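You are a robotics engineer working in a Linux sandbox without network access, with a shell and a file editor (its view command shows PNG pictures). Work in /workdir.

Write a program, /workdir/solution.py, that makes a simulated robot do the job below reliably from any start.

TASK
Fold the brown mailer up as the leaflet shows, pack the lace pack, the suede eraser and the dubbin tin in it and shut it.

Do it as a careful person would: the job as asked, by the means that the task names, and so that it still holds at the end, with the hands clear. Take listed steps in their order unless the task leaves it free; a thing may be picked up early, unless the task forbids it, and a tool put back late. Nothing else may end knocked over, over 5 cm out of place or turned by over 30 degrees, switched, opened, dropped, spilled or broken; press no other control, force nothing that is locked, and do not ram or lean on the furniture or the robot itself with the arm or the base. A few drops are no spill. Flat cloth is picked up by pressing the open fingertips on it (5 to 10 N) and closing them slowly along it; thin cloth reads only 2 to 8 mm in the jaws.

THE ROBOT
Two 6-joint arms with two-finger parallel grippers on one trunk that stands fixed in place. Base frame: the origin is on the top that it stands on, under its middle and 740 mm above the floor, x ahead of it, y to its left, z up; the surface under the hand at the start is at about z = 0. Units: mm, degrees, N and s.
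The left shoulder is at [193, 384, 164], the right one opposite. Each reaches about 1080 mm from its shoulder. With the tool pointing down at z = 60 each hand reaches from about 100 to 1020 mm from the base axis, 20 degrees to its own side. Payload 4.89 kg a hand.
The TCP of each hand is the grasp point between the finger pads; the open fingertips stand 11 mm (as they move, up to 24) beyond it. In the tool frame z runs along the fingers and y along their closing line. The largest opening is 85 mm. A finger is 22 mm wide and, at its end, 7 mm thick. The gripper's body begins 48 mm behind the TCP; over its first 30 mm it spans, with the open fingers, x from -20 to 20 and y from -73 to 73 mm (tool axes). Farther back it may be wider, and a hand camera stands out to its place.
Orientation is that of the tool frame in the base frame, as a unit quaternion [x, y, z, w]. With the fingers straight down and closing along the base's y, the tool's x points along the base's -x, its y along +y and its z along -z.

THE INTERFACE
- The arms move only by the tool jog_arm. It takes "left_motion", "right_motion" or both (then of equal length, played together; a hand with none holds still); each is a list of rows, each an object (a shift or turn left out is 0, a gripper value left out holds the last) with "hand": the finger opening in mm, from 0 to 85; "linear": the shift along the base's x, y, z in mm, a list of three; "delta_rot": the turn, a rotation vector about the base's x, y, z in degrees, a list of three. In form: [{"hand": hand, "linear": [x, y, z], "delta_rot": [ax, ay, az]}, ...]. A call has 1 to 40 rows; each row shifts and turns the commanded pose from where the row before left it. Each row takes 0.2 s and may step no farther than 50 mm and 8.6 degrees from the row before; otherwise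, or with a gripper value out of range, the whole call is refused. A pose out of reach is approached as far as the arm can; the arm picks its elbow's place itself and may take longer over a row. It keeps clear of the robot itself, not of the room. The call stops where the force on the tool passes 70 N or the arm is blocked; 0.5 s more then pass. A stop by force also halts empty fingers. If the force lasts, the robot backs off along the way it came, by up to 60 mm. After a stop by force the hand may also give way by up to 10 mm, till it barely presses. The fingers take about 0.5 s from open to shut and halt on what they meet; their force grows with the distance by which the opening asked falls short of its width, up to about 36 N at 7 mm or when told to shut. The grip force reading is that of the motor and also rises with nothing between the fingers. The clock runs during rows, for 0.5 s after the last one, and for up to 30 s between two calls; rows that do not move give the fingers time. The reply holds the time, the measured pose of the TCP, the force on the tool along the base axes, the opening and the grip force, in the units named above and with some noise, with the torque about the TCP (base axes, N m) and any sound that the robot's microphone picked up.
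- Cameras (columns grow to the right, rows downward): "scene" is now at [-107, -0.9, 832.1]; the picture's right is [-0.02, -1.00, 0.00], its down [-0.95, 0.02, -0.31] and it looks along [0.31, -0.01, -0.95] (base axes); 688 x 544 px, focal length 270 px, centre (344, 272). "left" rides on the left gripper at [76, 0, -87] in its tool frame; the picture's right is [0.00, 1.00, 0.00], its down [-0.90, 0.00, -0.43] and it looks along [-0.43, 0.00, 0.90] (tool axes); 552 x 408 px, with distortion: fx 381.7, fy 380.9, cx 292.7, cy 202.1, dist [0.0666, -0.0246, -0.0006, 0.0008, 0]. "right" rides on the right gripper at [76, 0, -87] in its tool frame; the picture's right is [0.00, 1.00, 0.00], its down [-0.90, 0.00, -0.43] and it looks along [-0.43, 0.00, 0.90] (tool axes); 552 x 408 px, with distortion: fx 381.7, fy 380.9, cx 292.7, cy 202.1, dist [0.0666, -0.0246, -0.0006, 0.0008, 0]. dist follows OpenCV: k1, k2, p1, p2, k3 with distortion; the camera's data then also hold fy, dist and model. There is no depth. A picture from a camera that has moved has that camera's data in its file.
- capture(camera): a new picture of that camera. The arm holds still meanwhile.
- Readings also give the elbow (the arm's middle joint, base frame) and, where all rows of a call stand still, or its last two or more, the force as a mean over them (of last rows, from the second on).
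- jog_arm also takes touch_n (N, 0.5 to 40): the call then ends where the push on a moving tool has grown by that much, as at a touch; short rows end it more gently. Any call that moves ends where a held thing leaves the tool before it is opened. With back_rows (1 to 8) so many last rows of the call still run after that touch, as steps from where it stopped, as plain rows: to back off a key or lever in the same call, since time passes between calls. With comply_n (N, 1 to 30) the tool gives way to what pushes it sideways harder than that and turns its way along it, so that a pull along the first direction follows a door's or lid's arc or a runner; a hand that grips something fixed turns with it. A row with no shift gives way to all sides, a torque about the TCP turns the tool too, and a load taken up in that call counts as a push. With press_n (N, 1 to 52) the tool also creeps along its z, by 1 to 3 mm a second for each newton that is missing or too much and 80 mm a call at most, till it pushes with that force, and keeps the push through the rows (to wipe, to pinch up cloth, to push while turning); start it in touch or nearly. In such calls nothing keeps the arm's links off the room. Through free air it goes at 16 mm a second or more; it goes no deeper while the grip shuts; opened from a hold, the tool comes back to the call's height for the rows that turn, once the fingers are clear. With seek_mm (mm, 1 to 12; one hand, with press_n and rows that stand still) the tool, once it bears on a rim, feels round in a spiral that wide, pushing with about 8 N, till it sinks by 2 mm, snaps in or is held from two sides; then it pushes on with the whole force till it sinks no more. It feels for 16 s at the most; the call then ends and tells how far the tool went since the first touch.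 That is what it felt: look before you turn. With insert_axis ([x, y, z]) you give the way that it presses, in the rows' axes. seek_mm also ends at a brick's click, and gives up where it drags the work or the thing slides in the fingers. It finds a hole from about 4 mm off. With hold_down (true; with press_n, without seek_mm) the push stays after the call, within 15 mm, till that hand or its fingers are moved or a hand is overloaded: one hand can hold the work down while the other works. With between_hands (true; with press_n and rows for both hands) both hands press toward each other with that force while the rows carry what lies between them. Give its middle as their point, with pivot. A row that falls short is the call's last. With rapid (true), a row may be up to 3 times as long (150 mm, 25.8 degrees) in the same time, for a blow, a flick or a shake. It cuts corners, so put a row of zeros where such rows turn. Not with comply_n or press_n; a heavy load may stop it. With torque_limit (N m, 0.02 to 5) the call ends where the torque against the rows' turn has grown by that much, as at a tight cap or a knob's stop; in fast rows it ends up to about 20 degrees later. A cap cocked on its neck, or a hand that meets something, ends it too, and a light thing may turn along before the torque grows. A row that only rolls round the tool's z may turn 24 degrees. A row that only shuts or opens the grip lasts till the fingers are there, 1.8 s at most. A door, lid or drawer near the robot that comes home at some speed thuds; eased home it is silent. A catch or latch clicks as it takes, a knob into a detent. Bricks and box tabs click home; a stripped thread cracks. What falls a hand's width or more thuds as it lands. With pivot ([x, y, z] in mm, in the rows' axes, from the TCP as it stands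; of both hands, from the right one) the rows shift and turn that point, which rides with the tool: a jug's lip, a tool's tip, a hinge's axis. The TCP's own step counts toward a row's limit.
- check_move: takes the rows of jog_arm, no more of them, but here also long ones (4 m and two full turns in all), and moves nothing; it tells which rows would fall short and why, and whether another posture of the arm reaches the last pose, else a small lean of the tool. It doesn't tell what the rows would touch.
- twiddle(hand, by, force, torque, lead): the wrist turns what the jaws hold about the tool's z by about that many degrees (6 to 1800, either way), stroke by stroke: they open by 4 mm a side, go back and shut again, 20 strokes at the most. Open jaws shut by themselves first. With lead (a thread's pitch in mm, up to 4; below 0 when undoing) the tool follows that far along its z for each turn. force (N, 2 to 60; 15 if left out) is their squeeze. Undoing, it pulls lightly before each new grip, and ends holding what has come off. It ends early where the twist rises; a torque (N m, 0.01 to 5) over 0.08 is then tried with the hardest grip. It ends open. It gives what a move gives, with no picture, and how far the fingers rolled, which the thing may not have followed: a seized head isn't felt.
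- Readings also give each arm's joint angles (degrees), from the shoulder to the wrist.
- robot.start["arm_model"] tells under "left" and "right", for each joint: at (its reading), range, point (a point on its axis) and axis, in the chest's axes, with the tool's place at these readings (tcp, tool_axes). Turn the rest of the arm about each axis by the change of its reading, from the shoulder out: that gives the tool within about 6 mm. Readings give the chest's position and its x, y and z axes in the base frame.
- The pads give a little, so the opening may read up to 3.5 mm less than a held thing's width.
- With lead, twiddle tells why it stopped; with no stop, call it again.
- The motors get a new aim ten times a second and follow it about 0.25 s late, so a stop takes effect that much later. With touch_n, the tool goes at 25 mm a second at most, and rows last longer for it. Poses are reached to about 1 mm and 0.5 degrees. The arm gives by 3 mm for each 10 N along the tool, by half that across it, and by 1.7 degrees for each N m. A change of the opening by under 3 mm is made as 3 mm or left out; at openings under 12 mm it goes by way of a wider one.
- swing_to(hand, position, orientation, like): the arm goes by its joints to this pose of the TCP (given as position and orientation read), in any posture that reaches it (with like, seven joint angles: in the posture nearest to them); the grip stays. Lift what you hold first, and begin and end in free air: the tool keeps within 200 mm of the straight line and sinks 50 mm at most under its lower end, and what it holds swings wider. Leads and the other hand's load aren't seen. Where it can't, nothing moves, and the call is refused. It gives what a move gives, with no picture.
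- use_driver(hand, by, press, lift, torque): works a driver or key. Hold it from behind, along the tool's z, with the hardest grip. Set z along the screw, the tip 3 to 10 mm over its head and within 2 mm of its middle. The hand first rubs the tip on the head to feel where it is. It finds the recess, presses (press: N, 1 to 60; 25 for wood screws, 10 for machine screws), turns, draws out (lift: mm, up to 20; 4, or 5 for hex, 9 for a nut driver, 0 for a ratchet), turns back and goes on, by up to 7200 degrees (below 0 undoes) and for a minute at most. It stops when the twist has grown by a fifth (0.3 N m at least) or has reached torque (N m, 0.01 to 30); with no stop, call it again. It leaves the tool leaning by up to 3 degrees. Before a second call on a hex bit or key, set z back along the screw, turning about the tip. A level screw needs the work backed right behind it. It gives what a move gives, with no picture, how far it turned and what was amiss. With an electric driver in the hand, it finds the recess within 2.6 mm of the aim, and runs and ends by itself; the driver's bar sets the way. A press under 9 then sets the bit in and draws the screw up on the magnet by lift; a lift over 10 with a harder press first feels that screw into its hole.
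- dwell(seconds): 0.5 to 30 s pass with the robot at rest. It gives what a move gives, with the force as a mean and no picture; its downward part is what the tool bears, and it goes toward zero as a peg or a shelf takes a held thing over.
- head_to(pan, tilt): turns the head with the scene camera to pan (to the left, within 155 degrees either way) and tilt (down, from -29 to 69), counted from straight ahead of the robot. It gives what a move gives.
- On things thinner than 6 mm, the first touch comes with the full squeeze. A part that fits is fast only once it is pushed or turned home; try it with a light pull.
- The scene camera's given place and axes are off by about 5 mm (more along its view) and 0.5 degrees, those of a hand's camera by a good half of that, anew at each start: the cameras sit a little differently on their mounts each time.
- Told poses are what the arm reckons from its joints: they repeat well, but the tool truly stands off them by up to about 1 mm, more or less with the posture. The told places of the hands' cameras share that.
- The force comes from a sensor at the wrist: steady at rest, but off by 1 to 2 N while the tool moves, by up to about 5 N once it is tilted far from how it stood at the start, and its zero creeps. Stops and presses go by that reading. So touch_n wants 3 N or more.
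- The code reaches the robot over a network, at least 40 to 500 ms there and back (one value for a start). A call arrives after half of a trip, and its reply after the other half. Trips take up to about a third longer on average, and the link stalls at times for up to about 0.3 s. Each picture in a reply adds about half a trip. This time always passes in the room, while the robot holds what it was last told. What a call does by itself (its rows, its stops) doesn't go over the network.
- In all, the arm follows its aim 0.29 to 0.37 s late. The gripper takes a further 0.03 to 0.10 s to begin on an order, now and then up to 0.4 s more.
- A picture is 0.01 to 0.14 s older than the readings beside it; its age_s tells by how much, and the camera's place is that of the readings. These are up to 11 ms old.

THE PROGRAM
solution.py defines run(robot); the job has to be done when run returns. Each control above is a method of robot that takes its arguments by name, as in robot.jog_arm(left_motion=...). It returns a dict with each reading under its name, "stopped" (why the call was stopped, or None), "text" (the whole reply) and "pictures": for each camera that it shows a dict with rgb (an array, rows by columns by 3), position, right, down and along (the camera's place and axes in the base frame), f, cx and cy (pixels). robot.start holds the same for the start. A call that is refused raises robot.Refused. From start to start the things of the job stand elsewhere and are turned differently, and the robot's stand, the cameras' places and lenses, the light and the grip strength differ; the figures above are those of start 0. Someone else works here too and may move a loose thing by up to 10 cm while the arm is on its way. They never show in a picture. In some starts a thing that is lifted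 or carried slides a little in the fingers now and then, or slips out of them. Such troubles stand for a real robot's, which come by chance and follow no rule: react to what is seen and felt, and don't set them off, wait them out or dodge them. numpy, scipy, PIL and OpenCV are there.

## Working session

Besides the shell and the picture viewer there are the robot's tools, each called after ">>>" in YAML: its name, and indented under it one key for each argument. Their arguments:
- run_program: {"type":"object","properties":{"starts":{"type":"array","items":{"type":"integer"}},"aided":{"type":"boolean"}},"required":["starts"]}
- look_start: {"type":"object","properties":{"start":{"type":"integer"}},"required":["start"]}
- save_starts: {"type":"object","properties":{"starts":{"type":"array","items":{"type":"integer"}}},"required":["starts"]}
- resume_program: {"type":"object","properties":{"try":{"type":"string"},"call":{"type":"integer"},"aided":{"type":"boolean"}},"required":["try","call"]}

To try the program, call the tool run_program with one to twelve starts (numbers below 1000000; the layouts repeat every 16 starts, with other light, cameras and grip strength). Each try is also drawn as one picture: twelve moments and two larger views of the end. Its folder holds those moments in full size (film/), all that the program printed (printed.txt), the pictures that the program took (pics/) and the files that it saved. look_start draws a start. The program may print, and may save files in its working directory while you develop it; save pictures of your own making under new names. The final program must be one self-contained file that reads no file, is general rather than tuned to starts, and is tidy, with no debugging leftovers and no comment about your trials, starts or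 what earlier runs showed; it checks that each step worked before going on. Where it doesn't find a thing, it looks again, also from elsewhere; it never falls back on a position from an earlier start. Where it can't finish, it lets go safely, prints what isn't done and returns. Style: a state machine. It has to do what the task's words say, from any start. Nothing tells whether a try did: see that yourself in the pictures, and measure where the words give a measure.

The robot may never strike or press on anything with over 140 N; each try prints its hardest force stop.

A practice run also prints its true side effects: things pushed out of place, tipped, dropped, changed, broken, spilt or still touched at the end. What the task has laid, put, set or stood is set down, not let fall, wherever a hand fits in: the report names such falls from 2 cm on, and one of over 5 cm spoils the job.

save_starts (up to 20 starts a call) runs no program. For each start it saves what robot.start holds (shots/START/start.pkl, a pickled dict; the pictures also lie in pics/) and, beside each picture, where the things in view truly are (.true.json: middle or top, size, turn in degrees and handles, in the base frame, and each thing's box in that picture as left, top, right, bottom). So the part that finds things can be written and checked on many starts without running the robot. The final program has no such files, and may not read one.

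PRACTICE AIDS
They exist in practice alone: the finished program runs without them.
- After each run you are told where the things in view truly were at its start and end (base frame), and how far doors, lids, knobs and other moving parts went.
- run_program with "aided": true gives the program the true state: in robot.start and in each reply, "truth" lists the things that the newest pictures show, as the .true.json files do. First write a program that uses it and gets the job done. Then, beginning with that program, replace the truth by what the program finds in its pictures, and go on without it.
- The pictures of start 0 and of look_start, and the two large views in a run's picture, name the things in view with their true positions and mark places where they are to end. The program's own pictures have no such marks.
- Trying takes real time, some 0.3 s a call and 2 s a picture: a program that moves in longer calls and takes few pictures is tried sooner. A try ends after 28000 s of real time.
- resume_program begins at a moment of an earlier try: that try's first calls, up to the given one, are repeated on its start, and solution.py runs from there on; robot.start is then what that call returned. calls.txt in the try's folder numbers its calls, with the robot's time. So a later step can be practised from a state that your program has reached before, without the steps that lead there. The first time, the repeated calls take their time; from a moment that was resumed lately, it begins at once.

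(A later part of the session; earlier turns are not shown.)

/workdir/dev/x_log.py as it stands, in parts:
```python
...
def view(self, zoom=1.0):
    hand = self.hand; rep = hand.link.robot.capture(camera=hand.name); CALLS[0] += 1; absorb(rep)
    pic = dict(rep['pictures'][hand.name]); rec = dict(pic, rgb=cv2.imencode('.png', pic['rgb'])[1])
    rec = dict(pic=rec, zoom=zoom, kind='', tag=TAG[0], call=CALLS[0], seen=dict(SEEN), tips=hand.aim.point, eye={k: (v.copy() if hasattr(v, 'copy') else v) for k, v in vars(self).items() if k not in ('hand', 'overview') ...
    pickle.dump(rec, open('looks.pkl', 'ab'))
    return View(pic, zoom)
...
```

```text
truly, at the end (base frame, mm): brown mailer middle [315.0, -20.0, 2.0], turned -82.0 degrees; lace pack middle [312.0, 31.0, 11.0], turned -172.0 degrees; brown mailer inside top [319.0, -20.0, 3.0], turned -82.0 degrees; suede eraser middle [137.0, 255.0, 12.0], turned -86.0 degrees; dubbin tin middle [69.0, 255.0, 13.0], turned -89.0 degrees; brown mailer tuck flap middle [365.0, -13.0, 210.0], turned to -0.6 degrees (shut 90.0, open 0.0); brown mailer lid middle [366.0, -13.0, 126.0], turned to 1.4 degrees (shut 90.0, open 0.0); brown mailer left lid wing middle [352.0, 90.0, 125.0], turned to -0.0 degrees (shut 90.0, open 0.0); brown mailer right lid wing middle [380.0, -117.0, 125.0], turned to 0.0 degrees (shut 90.0, open 0.0); brown mailer left wall top middle [303.0, 64.0, 77.0], turned to 88.1 degrees (shut 90.0, open 0.0); brown mailer right wall top middle [326.0, -105.0, 76.0], turned to 93.4 degrees (shut 90.0, open 0.0); brown mailer back wall middle [366.0, -13.0, 39.0], turned to 89.4 degrees (shut 90.0, open 0.0); brown mailer front wall middle [264.0, -27.0, 39.0], turned to 90.0 degrees (shut 90.0,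 open 0.0); brown mailer left inner wall middle [304.0, 61.0, 40.0], turned to 91.3 degrees (shut 90.0, open 0.0); brown mailer right inner wall middle [326.0, -101.0, 40.0], turned to 86.0 degrees (shut 90.0, open 0.0); brown mailer left outer wall middle [303.0, 68.0, 39.0], turned to 89.6 degrees (shut 90.0, open 0.0)
truly, parts that move: door lever turns from 0 (shut) to 40 (open) degrees: -0 at the start, -0 to -0 on the way, -0 at the end; brown mailer tuck flap turns from 90 (shut) to 0 (open) degrees: -0 at the start, -0.9 to 7.5 on the way, -0.6 at the end; brown mailer left lid wing turns from 90 (shut) to 0 (open) degrees: 0 at the start, 0 to 0 on the way, -0 at the end; brown mailer lid turns from 90 (shut) to 0 (open) degrees: -0 at the start, -0.4 to 14.6 on the way, 1.4 at the end; brown mailer right lid wing turns from 90 (shut) to 0 (open) degrees: 0 at the start, 0 to 0 on the way, 0 at the end; brown mailer left back ear turns from 90 (shut) to 0 (open) degrees: 0 at the start, -31.2 to 90 on the way, 89.4 at the end; brown mailer back wall turns from 90 (shut) to 0 (open) degrees: -0 at the start, -0 to 150 on the way, 89.4 at the end; brown mailer right back ear turns from 90 (shut) to 0 (open) degrees: 0 at the start, -31.2 to 166.2 on the way, 89.5 at the end
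[0] ! layout 4 {('squeeze', -1): 2, 'dubbin tin': 0.43}
Traceback (most recent call last):
  File "solution.py", line 1459, in run
    PLAN.update(PLANS.get(k, {})); print('! layout', k, PLAN); _run(robot)
                                                               ~~~~^^^^^^^
  File "solution.py", line 1281, in run
    job.work(waiting[0])
    ~~~~~~~~^^^^^^^^^^^^
  File "solution.py", line 1384, in work
    TAG[0] = state.aim; JOB[:] = [self]; _work(self, state)
                                         ~~~~~^^^^^^^^^^^^^
  File "solution.py", line 919, in work
    self.eye.look()
    ~~~~~~~~~~~~~^^
  File "solution.py", line 1348, in look
    try: _look(self)
         ~~~~~^^^^^^
  File "solution.py", line 734, in look
    view = self.card_view(view_pose(eye, box.point(0, 25, 0), box.way(0, 1, 0)))
  File "solution.py", line 699, in card_view
    view = self.view()
  File "solution.py", line 1331, in view
    pickle.dump(rec, open('looks.pkl', 'ab'))
    ~~~~~~~~~~~^^^^^^^^^^^^^^^^^^^^^^^^^^^^^^
_pickle.PicklingError: Can't pickle <class '<run_path>.Frame'>: import of module '<run_path>' failed

start 165: the program crashed; ended at 808 s after 339 calls; force stops 0; side effects: none; picture: runs/059_start165/film.png
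truly, at the start (base frame, mm): brown mailer middle [149.0, -125.0, 2.0], turned -92.0 degrees; lace pack middle [188.0, 251.0, 12.0], turned -84.0 degrees; brown mailer inside top [153.0, -125.0, 3.0], turned -92.0 degrees; suede eraser middle [133.0, 243.0, 12.0], turned -79.0 degrees; dubbin tin middle [65.0, 233.0, 13.0], turned -82.0 degrees; mailer leaflet middle [586.0, -92.0, 133.0], turned -86.0 degrees; orange t-shirt middle [351.0, 300.0, 30.0], its own corners (two of the hem, then the upper outer ends) [[274.0, 321.0, 2.0], [340.0, 271.0, 4.0], [339.0, 214.0, 1.0], [296.0, 389.0, 1.0]], the middle of its top edge [450.0, 275.0, 9.0], 18% lying open; brown mailer tuck flap middle [409.0, -133.0, 2.0], turned to -0.0 degrees (shut 90.0, open 0.0); brown mailer left lid wing middle [327.0, -25.0, 2.0], turned to 0.0 degrees (shut 90.0, open 0.0); brown mailer lid middle [325.0, -130.0, 2.0], turned to -0.0 degrees (shut 90.0, open 0.0); brown mailer left back ear middle [240.0, -20.0, 2.0], turned to 0.0 degrees (shut 90.0, open 0.0); brown mailer back wall middle [238.0, -127.0, 2.0], turned to -0.0 degrees (shut 90.0, open 0.0); brown mailer right lid wing middle [321.0, -235.0, 2.0], turned to 0.0 degrees (shut 90.0, open 0.0)
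truly, at the end (base frame, mm): brown mailer middle [315.0, -98.0, 2.0], turned -82.0 degrees; lace pack middle [313.0, -46.0, 11.0], turned -172.0 degrees; brown mailer inside top [319.0, -97.0, 3.0], turned -82.0 degrees; suede eraser middle [133.0, 243.0, 12.0], turned -79.0 degrees; dubbin tin middle [65.0, 233.0, 13.0], turned -82.0 degrees; brown mailer tuck flap middle [368.0, -91.0, 210.0], turned to 1.1 degrees (shut 90.0, open 0.0); brown mailer lid middle [367.0, -91.0, 127.0], turned to -0.2 degrees (shut 90.0, open 0.0); brown mailer left lid wing middle [353.0, 13.0, 125.0], turned to -0.0 degrees (shut 90.0, open 0.0); brown mailer right lid wing middle [382.0, -194.0, 125.0], turned to 0.0 degrees (shut 90.0, open 0.0); brown mailer left wall top middle [303.0, -14.0, 76.0], turned to 91.2 degrees (shut 90.0, open 0.0); brown mailer right wall top middle [327.0, -182.0, 76.0], turned to 92.3 degrees (shut 90.0, open 0.0); brown mailer back wall middle [367.0, -91.0, 39.0], turned to 89.6 degrees (shut 90.0, open 0.0); brown mailer front wall middle [264.0, -105.0, 39.0], turned to 90.1 degrees (shut 90.0, open 0.0); brown mailer left inner wall middle [304.0, -17.0, 40.0], turned to 88.3 degrees (shut 90.0, open 0.0); brown mailer right inner wall middle [327.0, -178.0, 40.0], turned to 87.1 degrees (shut 90.0, open 0.0); brown mailer left outer wall middle [303.0, -10.0, 39.0], turned to 89.6 degrees (shut 90.0, open 0.0)
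truly, parts that move: brown mailer tuck flap turns from 90 (shut) to 0 (open) degrees: -0 at the start, -0.4 to 2 on the way, 1.1 at the end; brown mailer left lid wing turns from 90 (shut) to 0 (open) degrees: 0 at the start, 0 to 0 on the way, -0 at the end; brown mailer lid turns from 90 (shut) to 0 (open) degrees: -0 at the start, -0.2 to 9.5 on the way, -0.2 at the end; brown mailer left back ear turns from 90 (shut) to 0 (open) degrees: 0 at the start, -30.3 to 89.6 on the way, 89.4 at the end; brown mailer back wall turns from 90 (shut) to 0 (open) degrees: -0 at the start, -0 to 149.9 on the way, 89.6 at the end; brown mailer right lid wing turns from 90 (shut) to 0 (open) degrees: 0 at the start, 0 to 0 on the way, 0 at the end; brown mailer left outer wall turns from 90 (shut) to 0 (open) degrees: -0 at the start, -0.2 to 90.1 on the way, 89.6 at the end; brown mailer left wall top turns from 90 (shut) to 0 (open) degrees: 0 at the start, -0.1 to 98.5 on the way, 91.2 at the end
[0] ! layout 5 {('squeeze', 1): 'fast', 'lace pack': 0.43}
[291] Trying to pack the lace pack: SABOTAGE, dropped.
Traceback (most recent call last):
  File "solution.py", line 1459, in run
    PLAN.update(PLANS.get(k, {})); print('! layout', k, PLAN); _run(robot)
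                                                               ~~~~^^^^^^^
  File "solution.py", line 1281, in run
    job.work(waiting[0])
    ~~~~~~~~^^^^^^^^^^^^
  File "solution.py", line 1384, in work
    TAG[0] = state.aim; JOB[:] = [self]; _work(self, state)
                                         ~~~~~^^^^^^^^^^^^^
  File "solution.py", line 919, in work
    self.eye.look()
    ~~~~~~~~~~~~~^^
  File "solution.py", line 1348, in look
    try: _look(self)
         ~~~~~^^^^^^
  File "solution.py", line 734, in look
    view = self.card_view(view_pose(eye, box.point(0, 25, 0), box.way(0, 1, 0)))
  File "solution.py", line 699, in card_view
    view = self.view()
  File "solution.py", line 1331, in view
    pickle.dump(rec, open('looks.pkl', 'ab'))
    ~~~~~~~~~~~^^^^^^^^^^^^^^^^^^^^^^^^^^^^^^
_pickle.PicklingError: Can't pickle <class '<run_path>.Frame'>: import of module '<run_path>' failed

start 166: the program ran to its end; ended at 847 s after 355 calls; force stops 1, the hardest at 70 N; side effects: none; picture: runs/059_start166/film.png
truly, at the start (base frame, mm): brown mailer middle [167.0, -70.0, 2.0], turned -126.0 degrees; lace pack middle [173.0, 254.0, 12.0], turned -86.0 degrees; brown mailer inside top [171.0, -73.0, 3.0], turned -126.0 degrees; suede eraser middle [117.0, 248.0, 12.0], turned -81.0 degrees; dubbin tin middle [50.0, 241.0, 13.0], turned -84.0 degrees; door lever middle [664.0, 661.0, 281.0], turned to -0.0 degrees (shut 0.0, open 40.0); mailer leaflet middle [570.0, -106.0, 133.0], turned -105.0 degrees; brown mailer left inner wall middle [288.0, 98.0, 2.0], turned to 0.0 degrees (shut 90.0, open 0.0); orange t-shirt middle [351.0, 300.0, 30.0], its own corners (two of the hem, then the upper outer ends) [[274.0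, 321.0, 2.0], [340.0, 271.0, 4.0], [339.0, 214.0, 1.0], [296.0, 389.0, 1.0]], the middle of its top edge [450.0, 275.0, 9.0], 18% lying open; brown mailer left wall top middle [264.0, 65.0, 2.0], turned to 0.0 degrees (shut 90.0, open 0.0); brown mailer left lid wing middle [371.0, -87.0, 2.0], turned to 0.0 degrees (shut 90.0, open 0.0); brown mailer left back ear middle [301.0, -34.0, 2.0], turned to 0.0 degrees (shut 90.0, open 0.0); brown mailer left outer wall middle [241.0, 32.0, 2.0], turned to -0.0 degrees (shut 90.0, open 0.0); brown mailer lid middle [311.0, -173.0, 2.0], turned to -0.0 degrees (shut 90.0, open 0.0); brown mailer left front ear middle [159.0, 68.0, 2.0], turned to -0.0 degrees (shut 90.0, open 0.0); brown mailer back wall middle [240.0, -122.0, 2.0], turned to -0.0 degrees (shut 90.0, open 0.0)
truly, at the end (base frame, mm): brown mailer middle [250.0, -99.0, 2.0], turned -93.0 degrees; lace pack middle [173.0, 254.0, 12.0], turned -86.0 degrees; brown mailer inside top [254.0, -99.0, 3.0], turned -93.0 degrees; suede eraser middle [117.0, 248.0, 12.0], turned -81.0 degrees; dubbin tin middle [50.0, 241.0, 13.0], turned -84.0 degrees; brown mailer right lid wing middle [316.0, -207.0, 124.0], turned to -0.0 degrees (shut 90.0, open 0.0); brown mailer tuck flap middle [332.0, -103.0, 208.0], turned to 1.3 degrees (shut 90.0, open 0.0); orange t-shirt middle [351.0, 300.0, 30.0], its own corners (two of the hem, then the upper outer ends) [[274.0, 321.0, 2.0], [340.0, 271.0, 4.0], [339.0, 214.0, 1.0], [296.0, 389.0, 1.0]], the middle of its top edge [450.0, 275.0, 9.0], 18% lying open; brown mailer lid middle [321.0, -103.0, 125.0], turned to 1.3 degrees (shut 90.0, open 0.0); brown mailer left lid wing middle [326.0, 2.0, 124.0], turned to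 -0.0 degrees (shut 90.0, open 0.0); brown mailer right back ear middle [283.0, -196.0, 40.0], turned to 64.1 degrees (shut 90.0, open 0.0); yellow t-shirt middle [317.0, -507.0, 30.0], its own corners (two of the hem, then the upper outer ends) [[283.0, -579.0, 2.0], [343.0, -523.0, 4.0], [399.0, -533.0, 1.0], [220.0, -545.0, 1.0]], the middle of its top edge [359.0, -414.0, 9.0], 18% lying open; brown mailer right inner wall middle [240.0, -306.0, 3.0], turned to 0.8 degrees (shut 90.0, open 0.0); brown mailer left inner wall middle [256.0, 13.0, 85.0], turned to 73.2 degrees (shut 90.0, open 0.0); brown mailer left wall top middle [257.0, 41.0, 60.0], turned to 22.8 degrees (shut 90.0, open 0.0); brown mailer right wall top middle [242.0, -266.0, 2.0], turned to 0.7 degrees (shut 90.0, open 0.0)
truly, parts that move: door lever turns from 0 (shut) to 40 (open) degrees: -0 at the start, -0 to -0 on the way, -0 at the end; brown mailer left inner wall turns from 90 (shut) to 0 (open) degrees: 0 at the start, -0.1 to 127.8 on the way, 73.2 at the end; brown mailer left wall top turns from 90 (shut) to 0 (open) degrees: 0 at the start, -14.1 to 92.3 on the way, 22.8 at the end; brown mailer left lid wing turns from 90 (shut) to 0 (open) degrees: 0 at the start, 0 to 0 on the way, -0 at the end; brown mailer left back ear turns from 90 (shut) to 0 (open) degrees: 0 at the start, -29.5 to 90 on the way, 77.2 at the end; brown mailer left outer wall turns from 90 (shut) to 0 (open) degrees: -0 at the start, -0.2 to 90.3 on the way, 47.1 at the end; brown mailer lid turns from 90 (shut) to 0 (open) degrees: -0 at the start, -0.7 to 8.3 on the way, 1.3 at the end; brown mailer left front ear turns from 90 (shut) to 0 (open) degrees: -0 at the start, -36.3 to 172 on the way,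 88.8 at the end
[0] ! layout 6 {('squeeze', -1): 4, 'dubbin tin': 0.2}
[131] ! [131] stop: stopped in row 2 (right hand): the force on the tool passed its limit 
[131] Trying to raise the front wall: the left arm stopped in row 2 (right hand): the force on the tool passed its limit at 70 N (the readings are from after the stop); the commanded pose is now the measured one.
[265] Trying to lock the left wall: the wall is stuck between the jaws.
[354] Stopping: 5 tries to lock the left wall were not enough.
[354] Not done: lock the left wall, tuck the right back ear in, start the right wall, lock the right wall, set the box ready, pack the lace pack, pack the suede eraser, pack the dubbin tin, set the box ready, fold the left wing, fold the right wing, fold the tuck flap, tuck the lid in, press the lid home.

start 167: the program crashed; ended at 944 s after 376 calls; force stops 0; side effects: none; picture: runs/059_start167/film.png
truly, at the start (base frame, mm): brown mailer middle [109.0, -130.0, 2.0], turned -95.0 degrees; lace pack middle [161.0, 284.0, 12.0], turned -90.0 degrees; suede eraser middle [105.0, 282.0, 12.0], turned -85.0 degrees; dubbin tin middle [37.0, 280.0, 13.0], turned -88.0 degrees; mailer leaflet middle [600.0, -126.0, 133.0], turned -92.0 degrees; brown mailer tuck flap middle [368.0, -152.0, 2.0], turned to -0.0 degrees (shut 90.0, open 0.0); door lever middle [664.0, 661.0, 281.0], turned to -0.0 degrees (shut 0.0, open 40.0); brown mailer lid middle [285.0, -145.0, 2.0], turned to -0.0 degrees (shut 90.0, open 0.0); brown mailer left back ear middle [205.0, -30.0, 2.0], turned to 0.0 degrees (shut 90.0, open 0.0); door middle [664.0, 950.0, 259.0], turned to 0.0 degrees (shut 0.0, open 100.0); orange t-shirt middle [351.0, 300.0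, 30.0], its own corners (two of the hem, then the upper outer ends) [[274.0, 321.0, 2.0], [340.0, 271.0, 4.0], [339.0, 214.0, 1.0], [296.0, 389.0, 1.0]], the middle of its top edge [450.0, 275.0, 9.0], 18% lying open
truly, at the end (base frame, mm): brown mailer middle [320.0, -19.0, 2.0], turned -87.0 degrees; lace pack middle [318.0, 34.0, 11.0], turned -177.0 degrees; brown mailer inside top [324.0, -19.0, 3.0], turned -87.0 degrees; suede eraser middle [105.0, 282.0, 12.0], turned -85.0 degrees; dubbin tin middle [37.0, 280.0, 13.0], turned -88.0 degrees; brown mailer tuck flap middle [376.0, -16.0, 210.0], turned to 1.1 degrees (shut 90.0, open 0.0); brown mailer lid middle [373.0, -16.0, 126.0], turned to -1.4 degrees (shut 90.0, open 0.0); brown mailer right lid wing middle [379.0, -121.0, 125.0], turned to -0.0 degrees (shut 90.0, open 0.0); brown mailer left lid wing middle [369.0, 88.0, 125.0], turned to -1.5 degrees (shut 90.0, open 0.0); brown mailer right wall top middle [324.0, -104.0, 76.0], turned to 91.5 degrees (shut 90.0, open 0.0); brown mailer left wall top middle [315.0, 66.0, 77.0], turned to 89.0 degrees (shut 90.0, open 0.0); orange t-shirt middle [351.0, 300.0, 30.0], its own corners (two of the hem, then the upper outer ends) [[274.0, 321.0, 2.0], [340.0, 271.0, 4.0], [339.0, 214.0, 1.0], [296.0, 389.0, 1.0]], the middle of its top edge [450.0, 275.0, 9.0], 18% lying open; brown mailer back wall middle [371.0, -16.0, 39.0], turned to 89.4 degrees (shut 90.0, open 0.0); brown mailer front wall middle [268.0, -22.0, 39.0], turned to 90.2 degrees (shut 90.0, open 0.0); brown mailer right inner wall middle [324.0, -100.0, 40.0], turned to 88.0 degrees (shut 90.0, open 0.0); brown mailer left inner wall middle [315.0, 62.0, 40.0], turned to 90.5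 degrees (shut 90.0, open 0.0)
truly, parts that move: brown mailer tuck flap turns from 90 (shut) to 0 (open) degrees: -0 at the start, -0.5 to 3.6 on the way, 1.1 at the end; door lever turns from 0 (shut) to 40 (open) degrees: -0 at the start, -0 to -0 on the way, -0 at the end; brown mailer lid turns from 90 (shut) to 0 (open) degrees: -0 at the start, -1.4 to 9.4 on the way, -1.4 at the end; brown mailer left back ear turns from 90 (shut) to 0 (open) degrees: 0 at the start, -30.1 to 90 on the way, 89.5 at the end; door turns from 0 (shut) to 100 (open) degrees: 0 at the start, 0 to 0 on the way, 0 at the end; brown mailer left outer wall turns from 90 (shut) to 0 (open) degrees: -0 at the start, -0.2 to 90.3 on the way, 89.6 at the end; brown mailer left wall top turns from 90 (shut) to 0 (open) degrees: 0 at the start, 0 to 98.3 on the way, 89 at the end; brown mailer left inner wall turns from 90 (shut) to 0 (open) degrees: 0 at the start, 0 to 109 on the way, 90.5 at the end
[0] ! layout 7 {('squeeze', -1): (8,), 'lace pack': 0.7}
[210] Trying to lock the left wall: SABOTAGE, stroke cut.
[357] Trying to pack the lace pack: SABOTAGE, dropped.
Traceback (most recent call last):
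  File "solution.py", line 1459, in run
    PLAN.update(PLANS.get(k, {})); print('! layout', k, PLAN); _run(robot)
                                                               ~~~~^^^^^^^
  File "solution.py", line 1281, in run
    job.work(waiting[0])
    ~~~~~~~~^^^^^^^^^^^^
  File "solution.py", line 1384, in work
    TAG[0] = state.aim; JOB[:] = [self]; _work(self, state)
                                         ~~~~~^^^^^^^^^^^^^
  File "solution.py", line 919, in work
    self.eye.look()
    ~~~~~~~~~~~~~^^
  File "solution.py", line 1348, in look
    try: _look(self)
         ~~~~~^^^^^^
  File "solution.py", line 734, in look
    view = self.card_view(view_pose(eye, box.point(0, 25, 0), box.way(0, 1, 0)))
  File "solution.py", line 699, in card_view
    view = self.view()
  File "solution.py", line 1331, in view
    pickle.dump(rec, open('looks.pkl', 'ab'))
    ~~~~~~~~~~~^^^^^^^^^^^^^^^^^^^^^^^^^^^^^^
_pickle.PicklingError: Can't pickle <class '<run_path>.Frame'>: import of module '<run_path>' failed

start 170: the program crashed; ended at 846 s after 324 calls; force stops 0; side effects: none; picture: runs/059_start170/film.png
truly, at the start (base frame, mm): brown mailer middle [101.0, -147.0, 2.0], turned -99.0 degrees; lace pack middle [164.0, 253.0, 12.0], turned -97.0 degrees; brown mailer inside top [105.0, -148.0, 3.0], turned -99.0 degrees; suede eraser middle [109.0, 258.0, 12.0], turned -92.0 degrees; dubbin tin middle [41.0, 264.0, 13.0], turned -95.0 degrees; door lever middle [664.0, 661.0, 281.0], turned to -0.0 degrees (shut 0.0, open 40.0); mailer leaflet middle [597.0, -6.0, 133.0], turned -84.0 degrees; brown mailer left lid wing middle [291.0, -73.0, 2.0], turned to 0.0 degrees (shut 90.0, open 0.0); orange t-shirt middle [351.0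, 300.0, 30.0], its own corners (two of the hem, then the upper outer ends) [[274.0, 321.0, 2.0], [340.0, 271.0, 4.0], [339.0, 214.0, 1.0], [296.0, 389.0, 1.0]], the middle of its top edge [450.0, 275.0, 9.0], 18% lying open; brown mailer left back ear middle [205.0, -55.0, 2.0], turned to 0.0 degrees (shut 90.0, open 0.0); door middle [664.0, 950.0, 259.0], turned to 0.0 degrees (shut 0.0, open 100.0); brown mailer left inner wall middle [134.0, 57.0, 2.0], turned to 0.0 degrees (shut 90.0, open 0.0); brown mailer tuck flap middle [358.0, -189.0, 2.0], turned to -0.0 degrees (shut 90.0, open 0.0); brown mailer left wall top middle [128.0, 17.0, 2.0], turned to 0.0 degrees (shut 90.0, open 0.0); brown mailer lid middle [275.0, -176.0, 2.0], turned to -0.0 degrees (shut 90.0, open 0.0); brown mailer left outer wall middle [121.0, -23.0, 2.0], turned to -0.0 degrees (shut 90.0, open 0.0)
truly, at the end (base frame, mm): brown mailer middle [316.0, -21.0, 2.0], turned -82.0 degrees; lace pack middle [312.0, 31.0, 11.0], turned -172.0 degrees; brown mailer inside top [320.0, -20.0, 3.0], turned -82.0 degrees; suede eraser middle [109.0, 258.0, 12.0], turned -92.0 degrees; dubbin tin middle [41.0, 264.0, 13.0], turned -95.0 degrees; brown mailer tuck flap middle [369.0, -13.0, 210.0], turned to -1.0 degrees (shut 90.0, open 0.0); brown mailer lid middle [368.0, -13.0, 127.0], turned to 0.2 degrees (shut 90.0, open 0.0); brown mailer left lid wing middle [353.0, 90.0, 125.0], turned to -0.0 degrees (shut 90.0, open 0.0); brown mailer right lid wing middle [383.0, -117.0, 125.0], turned to 0.0 degrees (shut 90.0, open 0.0); brown mailer left wall top middle [304.0, 64.0, 77.0], turned to 90.5 degrees (shut 90.0, open 0.0); brown mailer right wall top middle [328.0, -105.0, 76.0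], turned to 91.6 degrees (shut 90.0, open 0.0); brown mailer back wall middle [367.0, -13.0, 39.0], turned to 89.4 degrees (shut 90.0, open 0.0); brown mailer front wall middle [265.0, -28.0, 39.0], turned to 90.0 degrees (shut 90.0, open 0.0); brown mailer left inner wall middle [304.0, 60.0, 40.0], turned to 89.0 degrees (shut 90.0, open 0.0); brown mailer right inner wall middle [327.0, -101.0, 40.0], turned to 87.8 degrees (shut 90.0, open 0.0); brown mailer left outer wall middle [303.0, 67.0, 39.0], turned to 89.6 degrees (shut 90.0, open 0.0)
truly, parts that move: door lever turns from 0 (shut) to 40 (open) degrees: -0 at the start, -0 to -0 on the way, -0 at the end; brown mailer left lid wing turns from 90 (shut) to 0 (open) degrees: 0 at the start, 0 to 0 on the way, -0 at the end; brown mailer left back ear turns from 90 (shut) to 0 (open) degrees: 0 at the start, -29.9 to 89.5 on the way, 89.4 at the end; door turns from 0 (shut) to 100 (open) degrees: 0 at the start, 0 to 0 on the way, 0 at the end; brown mailer left inner wall turns from 90 (shut) to 0 (open) degrees: 0 at the start, -0.1 to 101.1 on the way, 89 at the end; brown mailer tuck flap turns from 90 (shut) to 0 (open) degrees: -0 at the start, -1.2 to 2 on the way, -1 at the end; brown mailer left wall top turns from 90 (shut) to 0 (open) degrees: 0 at the start, -0.1 to 95.6 on the way, 90.5 at the end; brown mailer lid turns from 90 (shut) to 0 (open) degrees: -0 at the start, -0.6 to 9.5 on the way, 0.2 at the end
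[0] ! layout 10 {('squeeze', -1): (4,), 'suede eraser': 0.3}
[192] Trying to lock the left wall: SABOTAGE, stroke cut.
Traceback (most recent call last):
  File "solution.py", line 1459, in run
    PLAN.update(PLANS.get(k, {})); print('! layout', k, PLAN); _run(robot)
                                                               ~~~~^^^^^^^
  File "solution.py", line 1281, in run
    job.work(waiting[0])
    ~~~~~~~~^^^^^^^^^^^^
  File "solution.py", line 1384, in work
    TAG[0] = state.aim; JOB[:] = [self]; _work(self, state)
                                         ~~~~~^^^^^^^^^^^^^
  File "solution.py", line 919, in work
    self.eye.look()
    ~~~~~~~~~~~~~^^
  File "solution.py", line 1348, in look
    try: _look(self)
         ~~~~~^^^^^^
  File "solution.py", line 734, in look
    view = self.card_view(view_pose(eye, box.point(0, 25, 0), box.way(0, 1, 0)))
  File "solution.py", line 699, in card_view
    view = self.view()
  File "solution.py", line 1331, in view
    pickle.dump(rec, open('looks.pkl', 'ab'))
    ~~~~~~~~~~~^^^^^^^^^^^^^^^^^^^^^^^^^^^^^^
_pickle.PicklingError: Can't pickle <class '<run_path>.Frame'>: import of module '<run_path>' failed

start 172: the program crashed; ended at 961 s after 357 calls; force stops 0; side effects: none; picture: runs/059_start172/film.png
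truly, at the start (base frame, mm): brown mailer middle [170.0, -10.0, 2.0], turned -122.0 degrees; lace pack middle [164.0, 280.0, 12.0], turned -87.0 degrees; brown mailer inside top [174.0, -12.0, 3.0], turned -122.0 degrees; suede eraser middle [108.0, 275.0, 12.0], turned -82.0 degrees; dubbin tin middle [40.0, 268.0, 13.0], turned -85.0 degrees; door lever middle [664.0, 661.0, 281.0], turned to -0.0 degrees (shut 0.0, open 40.0); brown mailer left lid wing middle [374.0, -13.0, 2.0], turned to 0.0 degrees (shut 90.0, open 0.0); brown mailer left back ear middle [301.0, 36.0, 2.0], turned to 0.0 degrees (shut 90.0, open 0.0); mailer leaflet middle [597.0, -64.0, 133.0], turned -84.0 degrees; brown mailer left wall top middle [258.0, 132.0, 2.0], turned to 0.0 degrees (shut 90.0, open 0.0); brown mailer left inner wall middle [279.0, 166.0, 2.0], turned to 0.0 degrees (shut 90.0, open 0.0); brown mailer left outer wall middle [236.0, 97.0, 2.0], turned to -0.0 degrees (shut 90.0, open 0.0); door middle [664.0, 950.0, 259.0], turned to 0.0 degrees (shut 0.0, open 100.0); brown mailer lid middle [320.0, -103.0, 2.0], turned to -0.0 degrees (shut 90.0, open 0.0); brown mailer back wall middle [246.0, -57.0, 2.0], turned to -0.0 degrees (shut 90.0, open 0.0); brown mailer tuck flap middle [391.0, -147.0, 2.0], turned to -0.0 degrees (shut 90.0, open 0.0)
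truly, at the end (base frame, mm): brown mailer middle [313.0, -20.0, 2.0], turned -82.0 degrees; lace pack middle [310.0, 31.0, 11.0], turned -172.0 degrees; brown mailer inside top [317.0, -19.0, 3.0], turned -82.0 degrees; suede eraser middle [108.0, 275.0, 12.0], turned -82.0 degrees; dubbin tin middle [40.0, 268.0, 13.0], turned -85.0 degrees; brown mailer tuck flap middle [366.0, -13.0, 210.0], turned to 1.1 degrees (shut 90.0, open 0.0); brown mailer lid middle [366.0, -13.0, 127.0], turned to -0.1 degrees (shut 90.0, open 0.0); brown mailer left lid wing middle [352.0, 91.0, 125.0], turned to -0.0 degrees (shut 90.0, open 0.0); brown mailer right lid wing middle [379.0, -116.0, 125.0], turned to -0.0 degrees (shut 90.0, open 0.0); brown mailer left wall top middle [302.0, 65.0, 77.0], turned to 87.8 degrees (shut 90.0, open 0.0); brown mailer right wall top middle [325.0, -104.0, 77.0], turned to 90.9 degrees (shut 90.0, open 0.0); brown mailer back wall middle [365.0, -13.0, 39.0], turned to 89.5 degrees (shut 90.0, open 0.0); brown mailer front wall middle [262.0, -27.0, 39.0], turned to 89.8 degrees (shut 90.0, open 0.0); brown mailer left inner wall middle [303.0, 61.0, 40.0], turned to 91.6 degrees (shut 90.0, open 0.0); brown mailer right inner wall middle [324.0, -100.0, 40.0], turned to 88.6 degrees (shut 90.0, open 0.0); brown mailer left outer wall middle [302.0, 68.0, 39.0], turned to 89.6 degrees (shut 90.0, open 0.0)
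truly, parts that move: door lever turns from 0 (shut) to 40 (open) degrees: -0 at the start, -0 to -0 on the way, -0 at the end; brown mailer left lid wing turns from 90 (shut) to 0 (open) degrees: 0 at the start, 0 to 0 on the way, -0 at the end; brown mailer left back ear turns from 90 (shut) to 0 (open) degrees: 0 at the start, -34.1 to 90 on the way, 89.4 at the end; brown mailer left wall top turns from 90 (shut) to 0 (open) degrees: 0 at the start, -0.1 to 92.8 on the way, 87.8 at the end; brown mailer left inner wall turns from 90 (shut) to 0 (open) degrees: 0 at the start, -0.1 to 108.9 on the way, 91.6 at the end; brown mailer left outer wall turns from 90 (shut) to 0 (open) degrees: -0 at the start, -0.2 to 90.3 on the way, 89.6 at the end; door turns from 0 (shut) to 100 (open) degrees: 0 at the start, 0 to 0 on the way, 0 at the end; brown mailer lid turns from 90 (shut) to 0 (open) degrees: -0 at the start, -0.9 to 8.1 on the way, -0.1 at the end
[0] ! layout 12 {('squeeze', 1): 2, 'suede eraser': 0.65}
Traceback (most recent call last):
  File "solution.py", line 1459, in run
    PLAN.update(PLANS.get(k, {})); print('! layout', k, PLAN); _run(robot)
                                                               ~~~~^^^^^^^
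  File "solution.py", line 1281, in run
    job.work(waiting[0])
    ~~~~~~~~^^^^^^^^^^^^
  File "solution.py", line 1384, in work
    TAG[0] = state.aim; JOB[:] = [self]; _work(self, state)
                                         ~~~~~^^^^^^^^^^^^^
  File "solution.py", line 919, in work
    self.eye.look()
    ~~~~~~~~~~~~~^^
  File "solution.py", line 1348, in look
    try: _look(self)
         ~~~~~^^^^^^
  File "solution.py", line 734, in look
    view = self.card_view(view_pose(eye, box.point(0, 25, 0), box.way(0, 1, 0)))
  File "solution.py", line 699, in card_view
    view = self.view()
  File "solution.py", line 1331, in view
    pickle.dump(rec, open('looks.pkl', 'ab'))
    ~~~~~~~~~~~^^^^^^^^^^^^^^^^^^^^^^^^^^^^^^
_pickle.PicklingError: Can't pickle <class '<run_path>.Frame'>: import of module '<run_path>' failed

start 174: the program crashed; ended at 797 s after 332 calls; force stops 0; side effects: none; picture: runs/059_start174/film.png
truly, at the start (base frame, mm): brown mailer middle [147.0, -128.0, 2.0], turned -128.0 degrees; brown mailer inside top [150.0, -131.0, 3.0], turned -128.0 degrees; dubbin tin middle [65.0, 243.0, 13.0], turned -90.0 degrees; door lever middle [664.0, 661.0, 281.0], turned to -0.0 degrees (shut 0.0, open 40.0); mailer leaflet middle [569.0, -101.0, 133.0], turned -93.0 degrees; brown mailer left lid wing middle [350.0, -152.0, 2.0], turned to 0.0 degrees (shut 90.0, open 0.0); brown mailer left back ear middle [282.0, -96.0, 2.0], turned to 0.0 degrees (shut 90.0, open 0.0); brown mailer left inner wall middle [273.0, 35.0, 2.0], turned to 0.0 degrees (shut 90.0, open 0.0); brown mailer left wall top middle [249.0, 4.0, 2.0], turned to 0.0 degrees (shut 90.0, open 0.0); brown mailer left outer wall middle [224.0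, -29.0, 2.0], turned to -0.0 degrees (shut 90.0, open 0.0); brown mailer lid middle [287.0, -236.0, 2.0], turned to -0.0 degrees (shut 90.0, open 0.0); brown mailer tuck flap middle [353.0, -287.0, 2.0], turned to -0.0 degrees (shut 90.0, open 0.0); orange t-shirt middle [351.0, 300.0, 30.0], its own corners (two of the hem, then the upper outer ends) [[274.0, 321.0, 2.0], [340.0, 271.0, 4.0], [339.0, 214.0, 1.0], [296.0, 389.0, 1.0]], the middle of its top edge [450.0, 275.0, 9.0], 18% lying open; brown mailer back wall middle [217.0, -183.0, 2.0], turned to -0.0 degrees (shut 90.0, open 0.0); door middle [664.0, 950.0, 259.0], turned to 0.0 degrees (shut 0.0, open 100.0); brown mailer left front ear middle [143.0, 10.0, 2.0], turned to -0.0 degrees (shut 90.0, open 0.0)
truly, at the end (base frame, mm): brown mailer middle [315.0, -20.0, 2.0], turned -82.0 degrees; lace pack middle [311.0, 32.0, 11.0], turned -172.0 degrees; brown mailer inside top [319.0, -20.0, 3.0], turned -82.0 degrees; suede eraser middle [133.0, 243.0, 12.0], turned -87.0 degrees; dubbin tin middle [65.0, 243.0, 13.0], turned -90.0 degrees; brown mailer tuck flap middle [367.0, -13.0, 210.0], turned to 1.2 degrees (shut 90.0, open 0.0); brown mailer lid middle [367.0, -13.0, 127.0], turned to 0.0 degrees (shut 90.0, open 0.0); brown mailer right lid wing middle [381.0, -117.0, 125.0], turned to -0.0 degrees (shut 90.0, open 0.0); brown mailer left lid wing middle [353.0, 91.0, 125.0], turned to -0.0 degrees (shut 90.0, open 0.0); brown mailer right wall top middle [327.0, -105.0, 77.0], turned to 89.9 degrees (shut 90.0, open 0.0); brown mailer left wall top middle [303.0, 64.0, 77.0], turned to 88.8 degrees (shut 90.0, open 0.0); brown mailer back wall middle [366.0, -13.0, 39.0], turned to 89.5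 degrees (shut 90.0, open 0.0); brown mailer front wall middle [264.0, -27.0, 39.0], turned to 90.1 degrees (shut 90.0, open 0.0); brown mailer left inner wall middle [304.0, 60.0, 40.0], turned to 90.7 degrees (shut 90.0, open 0.0); brown mailer right inner wall middle [326.0, -101.0, 40.0], turned to 89.5 degrees (shut 90.0, open 0.0); brown mailer right outer wall middle [327.0, -108.0, 39.0], turned to 89.6 degrees (shut 90.0, open 0.0)
truly, parts that move: door lever turns from 0 (shut) to 40 (open) degrees: -0 at the start, -0 to -0 on the way, -0 at the end; brown mailer left lid wing turns from 90 (shut) to 0 (open) degrees: 0 at the start, 0 to 0 on the way, -0 at the end; brown mailer left back ear turns from 90 (shut) to 0 (open) degrees: 0 at the start, -29.1 to 90 on the way, 89.4 at the end; brown mailer left inner wall turns from 90 (shut) to 0 (open) degrees: 0 at the start, -0.1 to 110.1 on the way, 90.7 at the end; brown mailer left wall top turns from 90 (shut) to 0 (open) degrees: 0 at the start, 0 to 93.1 on the way, 88.8 at the end; brown mailer left outer wall turns from 90 (shut) to 0 (open) degrees: -0 at the start, -0.2 to 90.3 on the way, 89.6 at the end; brown mailer lid turns from 90 (shut) to 0 (open) degrees: -0 at the start, -0.8 to 7.5 on the way, 0 at the end; brown mailer tuck flap turns from 90 (shut) to 0 (open) degrees: -0 at the start, -0.8 to 3.2 on the way, 1.2 at the end
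[0] ! layout 14 {'dubbin tin': 0.55}
Traceback (most recent call last):
  File "solution.py", line 1459, in run
    PLAN.update(PLANS.get(k, {})); print('! layout', k, PLAN); _run(robot)
                                                               ~~~~^^^^^^^
  File "solution.py", line 1281, in run
    job.work(waiting[0])
    ~~~~~~~~^^^^^^^^^^^^
  File "solution.py", line 1384, in work
    TAG[0] = state.aim; JOB[:] = [self]; _work(self, state)
                                         ~~~~~^^^^^^^^^^^^^
  File "solution.py", line 919, in work
    self.eye.look()
    ~~~~~~~~~~~~~^^
  File "solution.py", line 1348, in look
    try: _look(self)
         ~~~~~^^^^^^
  File "solution.py", line 734, in look
    view = self.card_view(view_pose(eye, box.point(0, 25, 0), box.way(0, 1, 0)))
  File "solution.py", line 699, in card_view
    view = self.view()
  File "solution.py", line 1331, in view
    pickle.dump(rec, open('looks.pkl', 'ab'))
    ~~~~~~~~~~~^^^^^^^^^^^^^^^^^^^^^^^^^^^^^^
_pickle.PicklingError: Can't pickle <class '<run_path>.Frame'>: import of module '<run_path>' failed

start 175: the program crashed; ended at 884 s after 364 calls; force stops 0; side effects: none; picture: runs/059_start175/film.png
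truly, at the start (base frame, mm): brown mailer middle [165.0, -76.0, 2.0], turned -104.0 degrees; lace pack middle [183.0, 271.0, 12.0], turned -88.0 degrees; brown mailer inside top [169.0, -77.0, 3.0], turned -104.0 degrees; suede eraser middle [127.0, 267.0, 12.0], turned -83.0 degrees; dubbin tin middle [59.0, 262.0, 13.0], turned -86.0 degrees; door lever middle [664.0, 661.0, 281.0], turned to -0.0 degrees (shut 0.0, open 40.0); mailer leaflet middle [562.0, -31.0, 133.0], turned -86.0 degrees; brown mailer left lid wing middle [361.0, -18.0, 2.0], turned to 0.0 degrees (shut 90.0, open 0.0); brown mailer left back ear middle [277.0, 7.0, 2.0], turned to 0.0 degrees (shut 90.0, open 0.0); brown mailer left inner wall middle [216.0, 124.0, 2.0], turned to 0.0 degrees (shut 90.0, open 0.0); brown mailer left wall top middle [207.0, 86.0, 2.0], turned to 0.0 degrees (shut 90.0, open 0.0); brown mailer left outer wall middle [196.0, 46.0, 2.0], turned to -0.0 degrees (shut 90.0, open 0.0); brown mailer lid middle [336.0, -120.0, 2.0], turned to -0.0 degrees (shut 90.0, open 0.0); orange t-shirt middle [351.0, 300.0, 30.0], its own corners (two of the hem, then the upper outer ends) [[274.0, 321.0, 2.0], [340.0, 271.0, 4.0], [339.0, 214.0, 1.0], [296.0, 389.0, 1.0]], the middle of its top edge [450.0, 275.0, 9.0], 18% lying open; brown mailer tuck flap middle [417.0, -140.0, 2.0], turned to -0.0 degrees (shut 90.0, open 0.0); brown mailer back wall middle [252.0, -98.0, 2.0], turned to -0.0 degrees (shut 90.0, open 0.0)
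truly, at the end (base frame, mm): brown mailer middle [315.0, -20.0, 2.0], turned -82.0 degrees; lace pack middle [309.0, -29.0, 11.0], turned -111.0 degrees; brown mailer inside top [319.0, -19.0, 3.0], turned -82.0 degrees; suede eraser middle [127.0, 267.0, 12.0], turned -83.0 degrees; dubbin tin middle [59.0, 262.0, 13.0], turned -86.0 degrees; goods tray middle [115.0, 266.0, 6.0], turned -86.0 degrees; brown mailer left wall top middle [303.0, 64.0, 77.0], turned to 88.8 degrees (shut 90.0, open 0.0); brown mailer left inner wall middle [304.0, 61.0, 40.0], turned to 90.7 degrees (shut 90.0, open 0.0); brown mailer tuck flap middle [369.0, -12.0, 210.0], turned to 1.1 degrees (shut 90.0, open 0.0); brown mailer front wall middle [264.0, -27.0, 39.0], turned to 89.9 degrees (shut 90.0, open 0.0); orange t-shirt middle [351.0, 300.0, 30.0], its own corners (two of the hem, then the upper outer ends) [[274.0, 321.0, 2.0], [340.0, 271.0, 4.0], [339.0, 214.0, 1.0], [296.0, 389.0, 1.0]], the middle of its top edge [450.0, 275.0, 9.0], 18% lying open; brown mailer back wall middle [367.0, -12.0, 39.0], turned to 89.4 degrees (shut 90.0, open 0.0); brown mailer right wall top middle [328.0, -104.0, 77.0], turned to 89.5 degrees (shut 90.0, open 0.0); brown mailer right inner wall middle [327.0, -100.0, 40.0], turned to 89.9 degrees (shut 90.0, open 0.0); brown mailer right outer wall middle [328.0, -108.0, 39.0], turned to 89.6 degrees (shut 90.0, open 0.0)
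truly, parts that move: door lever turns from 0 (shut) to 40 (open) degrees: -0 at the start, -0 to -0 on the way, -0 at the end; brown mailer left lid wing turns from 90 (shut) to 0 (open) degrees: 0 at the start, 0 to 0 on the way, -0 at the end; brown mailer left back ear turns from 90 (shut) to 0 (open) degrees: 0 at the start, -29.5 to 90 on the way, 89.4 at the end; brown mailer left inner wall turns from 90 (shut) to 0 (open) degrees: 0 at the start, -0.1 to 109.4 on the way, 90.7 at the end; brown mailer left wall top turns from 90 (shut) to 0 (open) degrees: 0 at the start, 0 to 89.8 on the way, 88.8 at the end; brown mailer left outer wall turns from 90 (shut) to 0 (open) degrees: -0 at the start, -0.2 to 90.3 on the way, 89.6 at the end; brown mailer lid turns from 90 (shut) to 0 (open) degrees: -0 at the start, -0.7 to 8.7 on the way, -0.4 at the end; brown mailer tuck flap turns from 90 (shut) to 0 (open) degrees: -0 at the start, -0.2 to 4 on the way, 1.1 at the end
[0] ! layout 15 {('squeeze', 1): (7,), 'lace pack': 0.55}
[293] Trying to lock the right wall: SABOTAGE, stroke cut.
[356] Trying to pack the lace pack: SABOTAGE, dropped.
Traceback (most recent call last):
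  File "solution.py", line 1459, in run
    PLAN.update(PLANS.get(k, {})); print('! layout', k, PLAN); _run(robot)
                                                               ~~~~^^^^^^^
  File "solution.py", line 1281, in run
    job.work(waiting[0])
    ~~~~~~~~^^^^^^^^^^^^
  File "solution.py", line 1384, in work
    TAG[0] = state.aim; JOB[:] = [self]; _work(self, state)
                                         ~~~~~^^^^^^^^^^^^^
  File "solution.py", line 914, in work
    action()
    ~~~~~~^^
  File "solution.py", line 878, in <lambda>
    return State(f'pack the {good.name}', lambda: self.pack(good), lambda: self.stowed(good), 9)
                                                  ~~~~~~~~~^^^^^^
  File "solution.py", line 1194, in pack
    self.fetch(good)
    ~~~~~~~~~~^^^^^^
  File "solution.py", line 1199, in fetch
    place = self.eye.find(good)
  File "solution.py", line 794, in find
    place = self.sight(good, self.view())
                             ~~~~~~~~~^^
  File "solution.py", line 1331, in view
    pickle.dump(rec, open('looks.pkl', 'ab'))
    ~~~~~~~~~~~^^^^^^^^^^^^^^^^^^^^^^^^^^^^^^
_pickle.PicklingError: Can't pickle <class '<run_path>.Frame'>: import of module '<run_path>' failed
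```

```bash
cd /workdir && sed -i "s/if k not in ('hand', 'overview')/if k not in ('hand', 'overview', 'contents')/" dev/x_log.py; for s in 160 161 162 163 164 165 166 167 170 172 175; do echo "== $s"; grep -E "lock the|start the|doubled|click|ears in" runs/059_start$s/log.txt | grep -v "fold the right ears" | cut -c1-190 | sed 's/e\[[^]]*\] //'; done
```

```text
== 160
[194] 506s fold the left ears in: (295,-84,-93) ag0.93 LBE=64/63 LFE=92/91
[204] 534s start the left wall: (296,-85,-93) ag0.93 BW=71/70 LOW=22
    doubled {-1} locked set()
[226] 593s lock the left wall: (299,-86,-93) ag0.87 BW=83/82 LBE=64/79 LOW=47 LWT=60/52 LIW=41/46
  [243] heard: click
    doubled {-1} locked {-1}
[253] 658s lock the left wall: (295,-86,-93) ag0.98
[282] 734s start the right wall: (290,9,-85) ag0.94 ROW=22
  [293] heard: click
    doubled {1, -1} locked {1, -1}
[312] 807s lock the right wall: (291,8,-85) ag0.98 RWT=88/94 RIW=90/85
== 161
[171] 422s fold the left ears in: (295,-85,-93) ag0.93 BW=81/80 LBE=64/62 LFE=90/90
[181] 449s start the left wall: (295,-85,-93) ag0.98 BW=70/69 LOW=23
  [200] heard: click
    doubled {-1} locked {-1}
[209] 517s lock the left wall: (283,-84,-93) ag0.97
[236] 588s start the right wall: (291,10,-85) ag0.93 ROW=22
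    doubled {1, -1} locked {-1}
[259] 646s lock the right wall: (292,10,-85) ag0.93 ROW=47 RWT=61/55 RIW=49/46
  [271] heard: click
    doubled {1, -1} locked {1, -1}
[287] 708s lock the right wall: (292,10,-85) ag0.96 RWT=88/94 RIW=90/85
== 162
[174] 486s fold the left ears in: (296,-85,-93) ag0.92 LBE=64/63 LFE=91/91
[184] 516s start the left wall: (296,-87,-93) ag0.97 BW=71/70 LOW=23
    doubled {-1} locked set()
[210] 585s lock the left wall: (282,-85,-93) ag0.93 BW=84/83 LBE=64/80 LOW=48 LWT=63/52 LIW=46/59
    doubled {-1} locked set()
Trying to lock the left wall: the wall is stuck between the jaws.
[224] 627s lock the left wall: (275,-94,-93) ag0.96 LWT=57/28 LIW=39/66
    doubled {-1} locked set()
[250] 693s lock the left wall: (259,-92,-93) ag0.96 LOW=43 LWT=61/30
    doubled {-1} locked set()
[277] 758s lock the left wall: (247,-91,-93) ag0.97 LIW=40/70
    doubled {-1} locked set()
Trying to lock the left wall: the wall is stuck between the jaws.
[293] 802s lock the left wall: (241,-90,-93) ag0.97 LWT=62/25 LIW=34/70
Stopping: 5 tries to lock the left wall were not enough.
Not done: lock the left wall, tuck the right back ear in, start the right wall, lock the right wall, set the box ready, pack the lace pack, pack the suede eraser, pack the dubbin tin, set th
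== 163
[203] 576s fold the left ears in: (295,-84,-93) ag0.94 LBE=65/64 LFE=90/90
[213] 606s start the left wall: (294,-86,-93) ag0.96 BW=72/71 LOW=22
  [224] heard: click
    doubled {-1} locked {-1}
[234] 672s lock the left wall: (290,-84,-93) ag1.00 LWT=88/92
[261] 753s start the right wall: (293,10,-85) ag0.97 ROW=21
  [279] heard: click
    doubled {1, -1} locked {1, -1}
[290] 834s lock the right wall: (294,9,-85) ag1.00 RWT=88/94 RIW=90/85
== 164
[171] 433s fold the left ears in: (296,-86,-93) ag0.84 LBE=63/62 LFE=92/90
[181] 461s start the left wall: (296,-84,-93) ag0.95 BW=70/70 LOW=21
    doubled {-1} locked set()
[205] 524s lock the left wall: (286,-83,-93) ag0.92 BW=83/82 LBE=63/79 LOW=47 LWT=60/53 LIW=39/46
    doubled {-1} locked set()
[231] 584s lock the left wall: (279,-83,-93) ag0.94 BW=86/86 LBE=63/90 LOW=90/90 LWT=55/70 LIW=52/108
  [248] heard: click
    doubled {-1} locked {-1}
[258] 647s lock the left wall: (279,-82,-93) ag0.98
[285] 719s start the right wall: (292,9,-85) ag0.97 ROW=21
    doubled {1, -1} locked {-1}
[314] 790s lock the right wall: (293,9,-85) ag0.96 ROW=89 RWT=55/70 RIW=52/108
  [330] heard: click
    doubled {1, -1} locked {1, -1}
[341] 853s lock the right wall: (293,9,-85) ag0.97 RWT=88/94 RIW=90/86
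== 165
[174] 429s fold the left ears in: (295,-86,-93) ag0.90 LBE=64/63 LFE=89/89
[184] 456s start the left wall: (296,-84,-93) ag0.95 BW=71/70 LOW=22
  [198] heard: click
    doubled {-1} locked {-1}
[211] 524s lock the left wall: (289,-84,-93) ag0.99
[238] 596s start the right wall: (292,9,-85) ag0.97 ROW=22
  [250] heard: click
    doubled {1, -1} locked {1, -1}
[263] 657s lock the right wall: (292,10,-85) ag0.98 RWT=88/92
== 166
[224] 537s fold the left ears in: (296,-86,-93) ag0.84 LBE=63/62 LFE=90/89
[236] 566s start the left wall: (297,-88,-93) ag0.84 BW=71/69 LOW=18
    doubled {-1} locked set()
[260] 626s lock the left wall: (282,-88,-93) ag0.79 BW=85/84 LBE=63/89 LOW=90/90 LWT=22/70 LIW=23/106
    doubled {-1} locked set()
Trying to lock the left wall: the wall is stuck between the jaws.
[274] 668s lock the left wall: (280,-100,-92) ag0.74 BW=81/81 LBE=63/78 LOW=42 LWT=65/7 LIW=53/72
    doubled {-1} locked set()
[300] 725s lock the left wall: (270,-98,-92) ag0.81 LWT=60/20 LIW=37/73
    doubled {-1} locked set()
[327] 784s lock the left wall: (261,-99,-92) ag0.83 LWT=55/21 LIW=42/73
    doubled {-1} locked set()
[354] 843s lock the left wall: (250,-98,-93) ag0.83 LWT=61/23 LIW=38/73
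Stopping: 5 tries to lock the left wall were not enough.
Not done: lock the left wall, tuck the right back ear in, start the right wall, lock the right wall, set the box ready, pack the lace pack, pack the suede eraser, pack the dubbin tin, set th
== 167
[195] 501s fold the left ears in: (296,-86,-93) ag0.95 BW=75/74 LBE=63/63 LFE=91/91
[204] 528s start the left wall: (296,-85,-93) ag0.96 BW=70/69 LOW=24
    doubled set() locked set()
Trying to lock the left wall: SABOTAGE, stroke cut.
[218] 567s lock the left wall: (273,-98,-98) ag0.94 BW=82/81 LBE=63/78 LOW=48 LWT=14/26 LIW=14/1
  [232] heard: click
    doubled {-1} locked {-1}
[245] 634s lock the left wall: (270,-96,-98) ag0.95
[273] 710s start the right wall: (292,9,-85) ag0.96 ROW=23
    doubled {1, -1} locked {-1}
[302] 779s lock the right wall: (292,8,-86) ag0.97 ROW=48 RWT=62/53 RIW=51/65
  [319] heard: click
    doubled {1, -1} locked {1, -1}
[330] 845s lock the right wall: (293,8,-86) ag0.97
== 170
[178] 478s fold the left ears in: (296,-86,-93) ag0.86 LBE=63/63 LFE=90/90
[187] 506s start the left wall: (296,-84,-93) ag0.95 BW=70/70 LOW=24
    doubled set() locked set()
Trying to lock the left wall: SABOTAGE, stroke cut.
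[200] 541s lock the left wall: (275,-127,-93) ag0.95 BW=82/82 LWT=-26 LIW=38/1
  [214] heard: click
    doubled {-1} locked {-1}
[228] 613s lock the left wall: (272,-127,-93) ag0.93
[260] 696s start the right wall: (291,10,-85) ag0.93 ROW=22
  [278] heard: click
    doubled {1, -1} locked {1, -1}
[289] 769s lock the right wall: (294,10,-85) ag0.93
== 172
[200] 556s fold the left ears in: (295,-85,-93) ag0.95 LBE=64/63 LFE=91/90
[209] 584s start the left wall: (295,-85,-93) ag0.94 BW=71/70 LOW=23
  [224] heard: click
    doubled {-1} locked {-1}
[236] 659s lock the left wall: (289,-83,-93) ag0.99
[265] 740s start the right wall: (292,9,-86) ag0.97 ROW=22
    doubled {1, -1} locked {-1}
[291] 805s lock the right wall: (293,9,-86) ag0.95 ROW=49 RWT=61/57 RIW=48/42
  [306] heard: click
    doubled {1, -1} locked {1, -1}
[320] 877s lock the right wall: (293,9,-86) ag0.98
== 175
[221] 550s fold the left ears in: (296,-85,-93) ag0.95 LBE=65/63 LFE=90/90
[230] 576s start the left wall: (295,-85,-93) ag0.95 BW=70/70 LOW=23
  [248] heard: click
    doubled {-1} locked {-1}
[258] 643s lock the left wall: (287,-84,-93) ag0.98
[286] 714s start the right wall: (292,11,-85) ag0.95 ROW=22
    doubled {-1} locked {-1}
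Trying to lock the right wall: SABOTAGE, stroke cut.
[301] 750s lock the right wall: (294,11,-85) ag0.95 ROW=38 RWT=-15 RIW=39/9
  [315] heard: click
    doubled {1, -1} locked {1, -1}
[330] 819s lock the right wall: (295,11,-85) ag0.99
```

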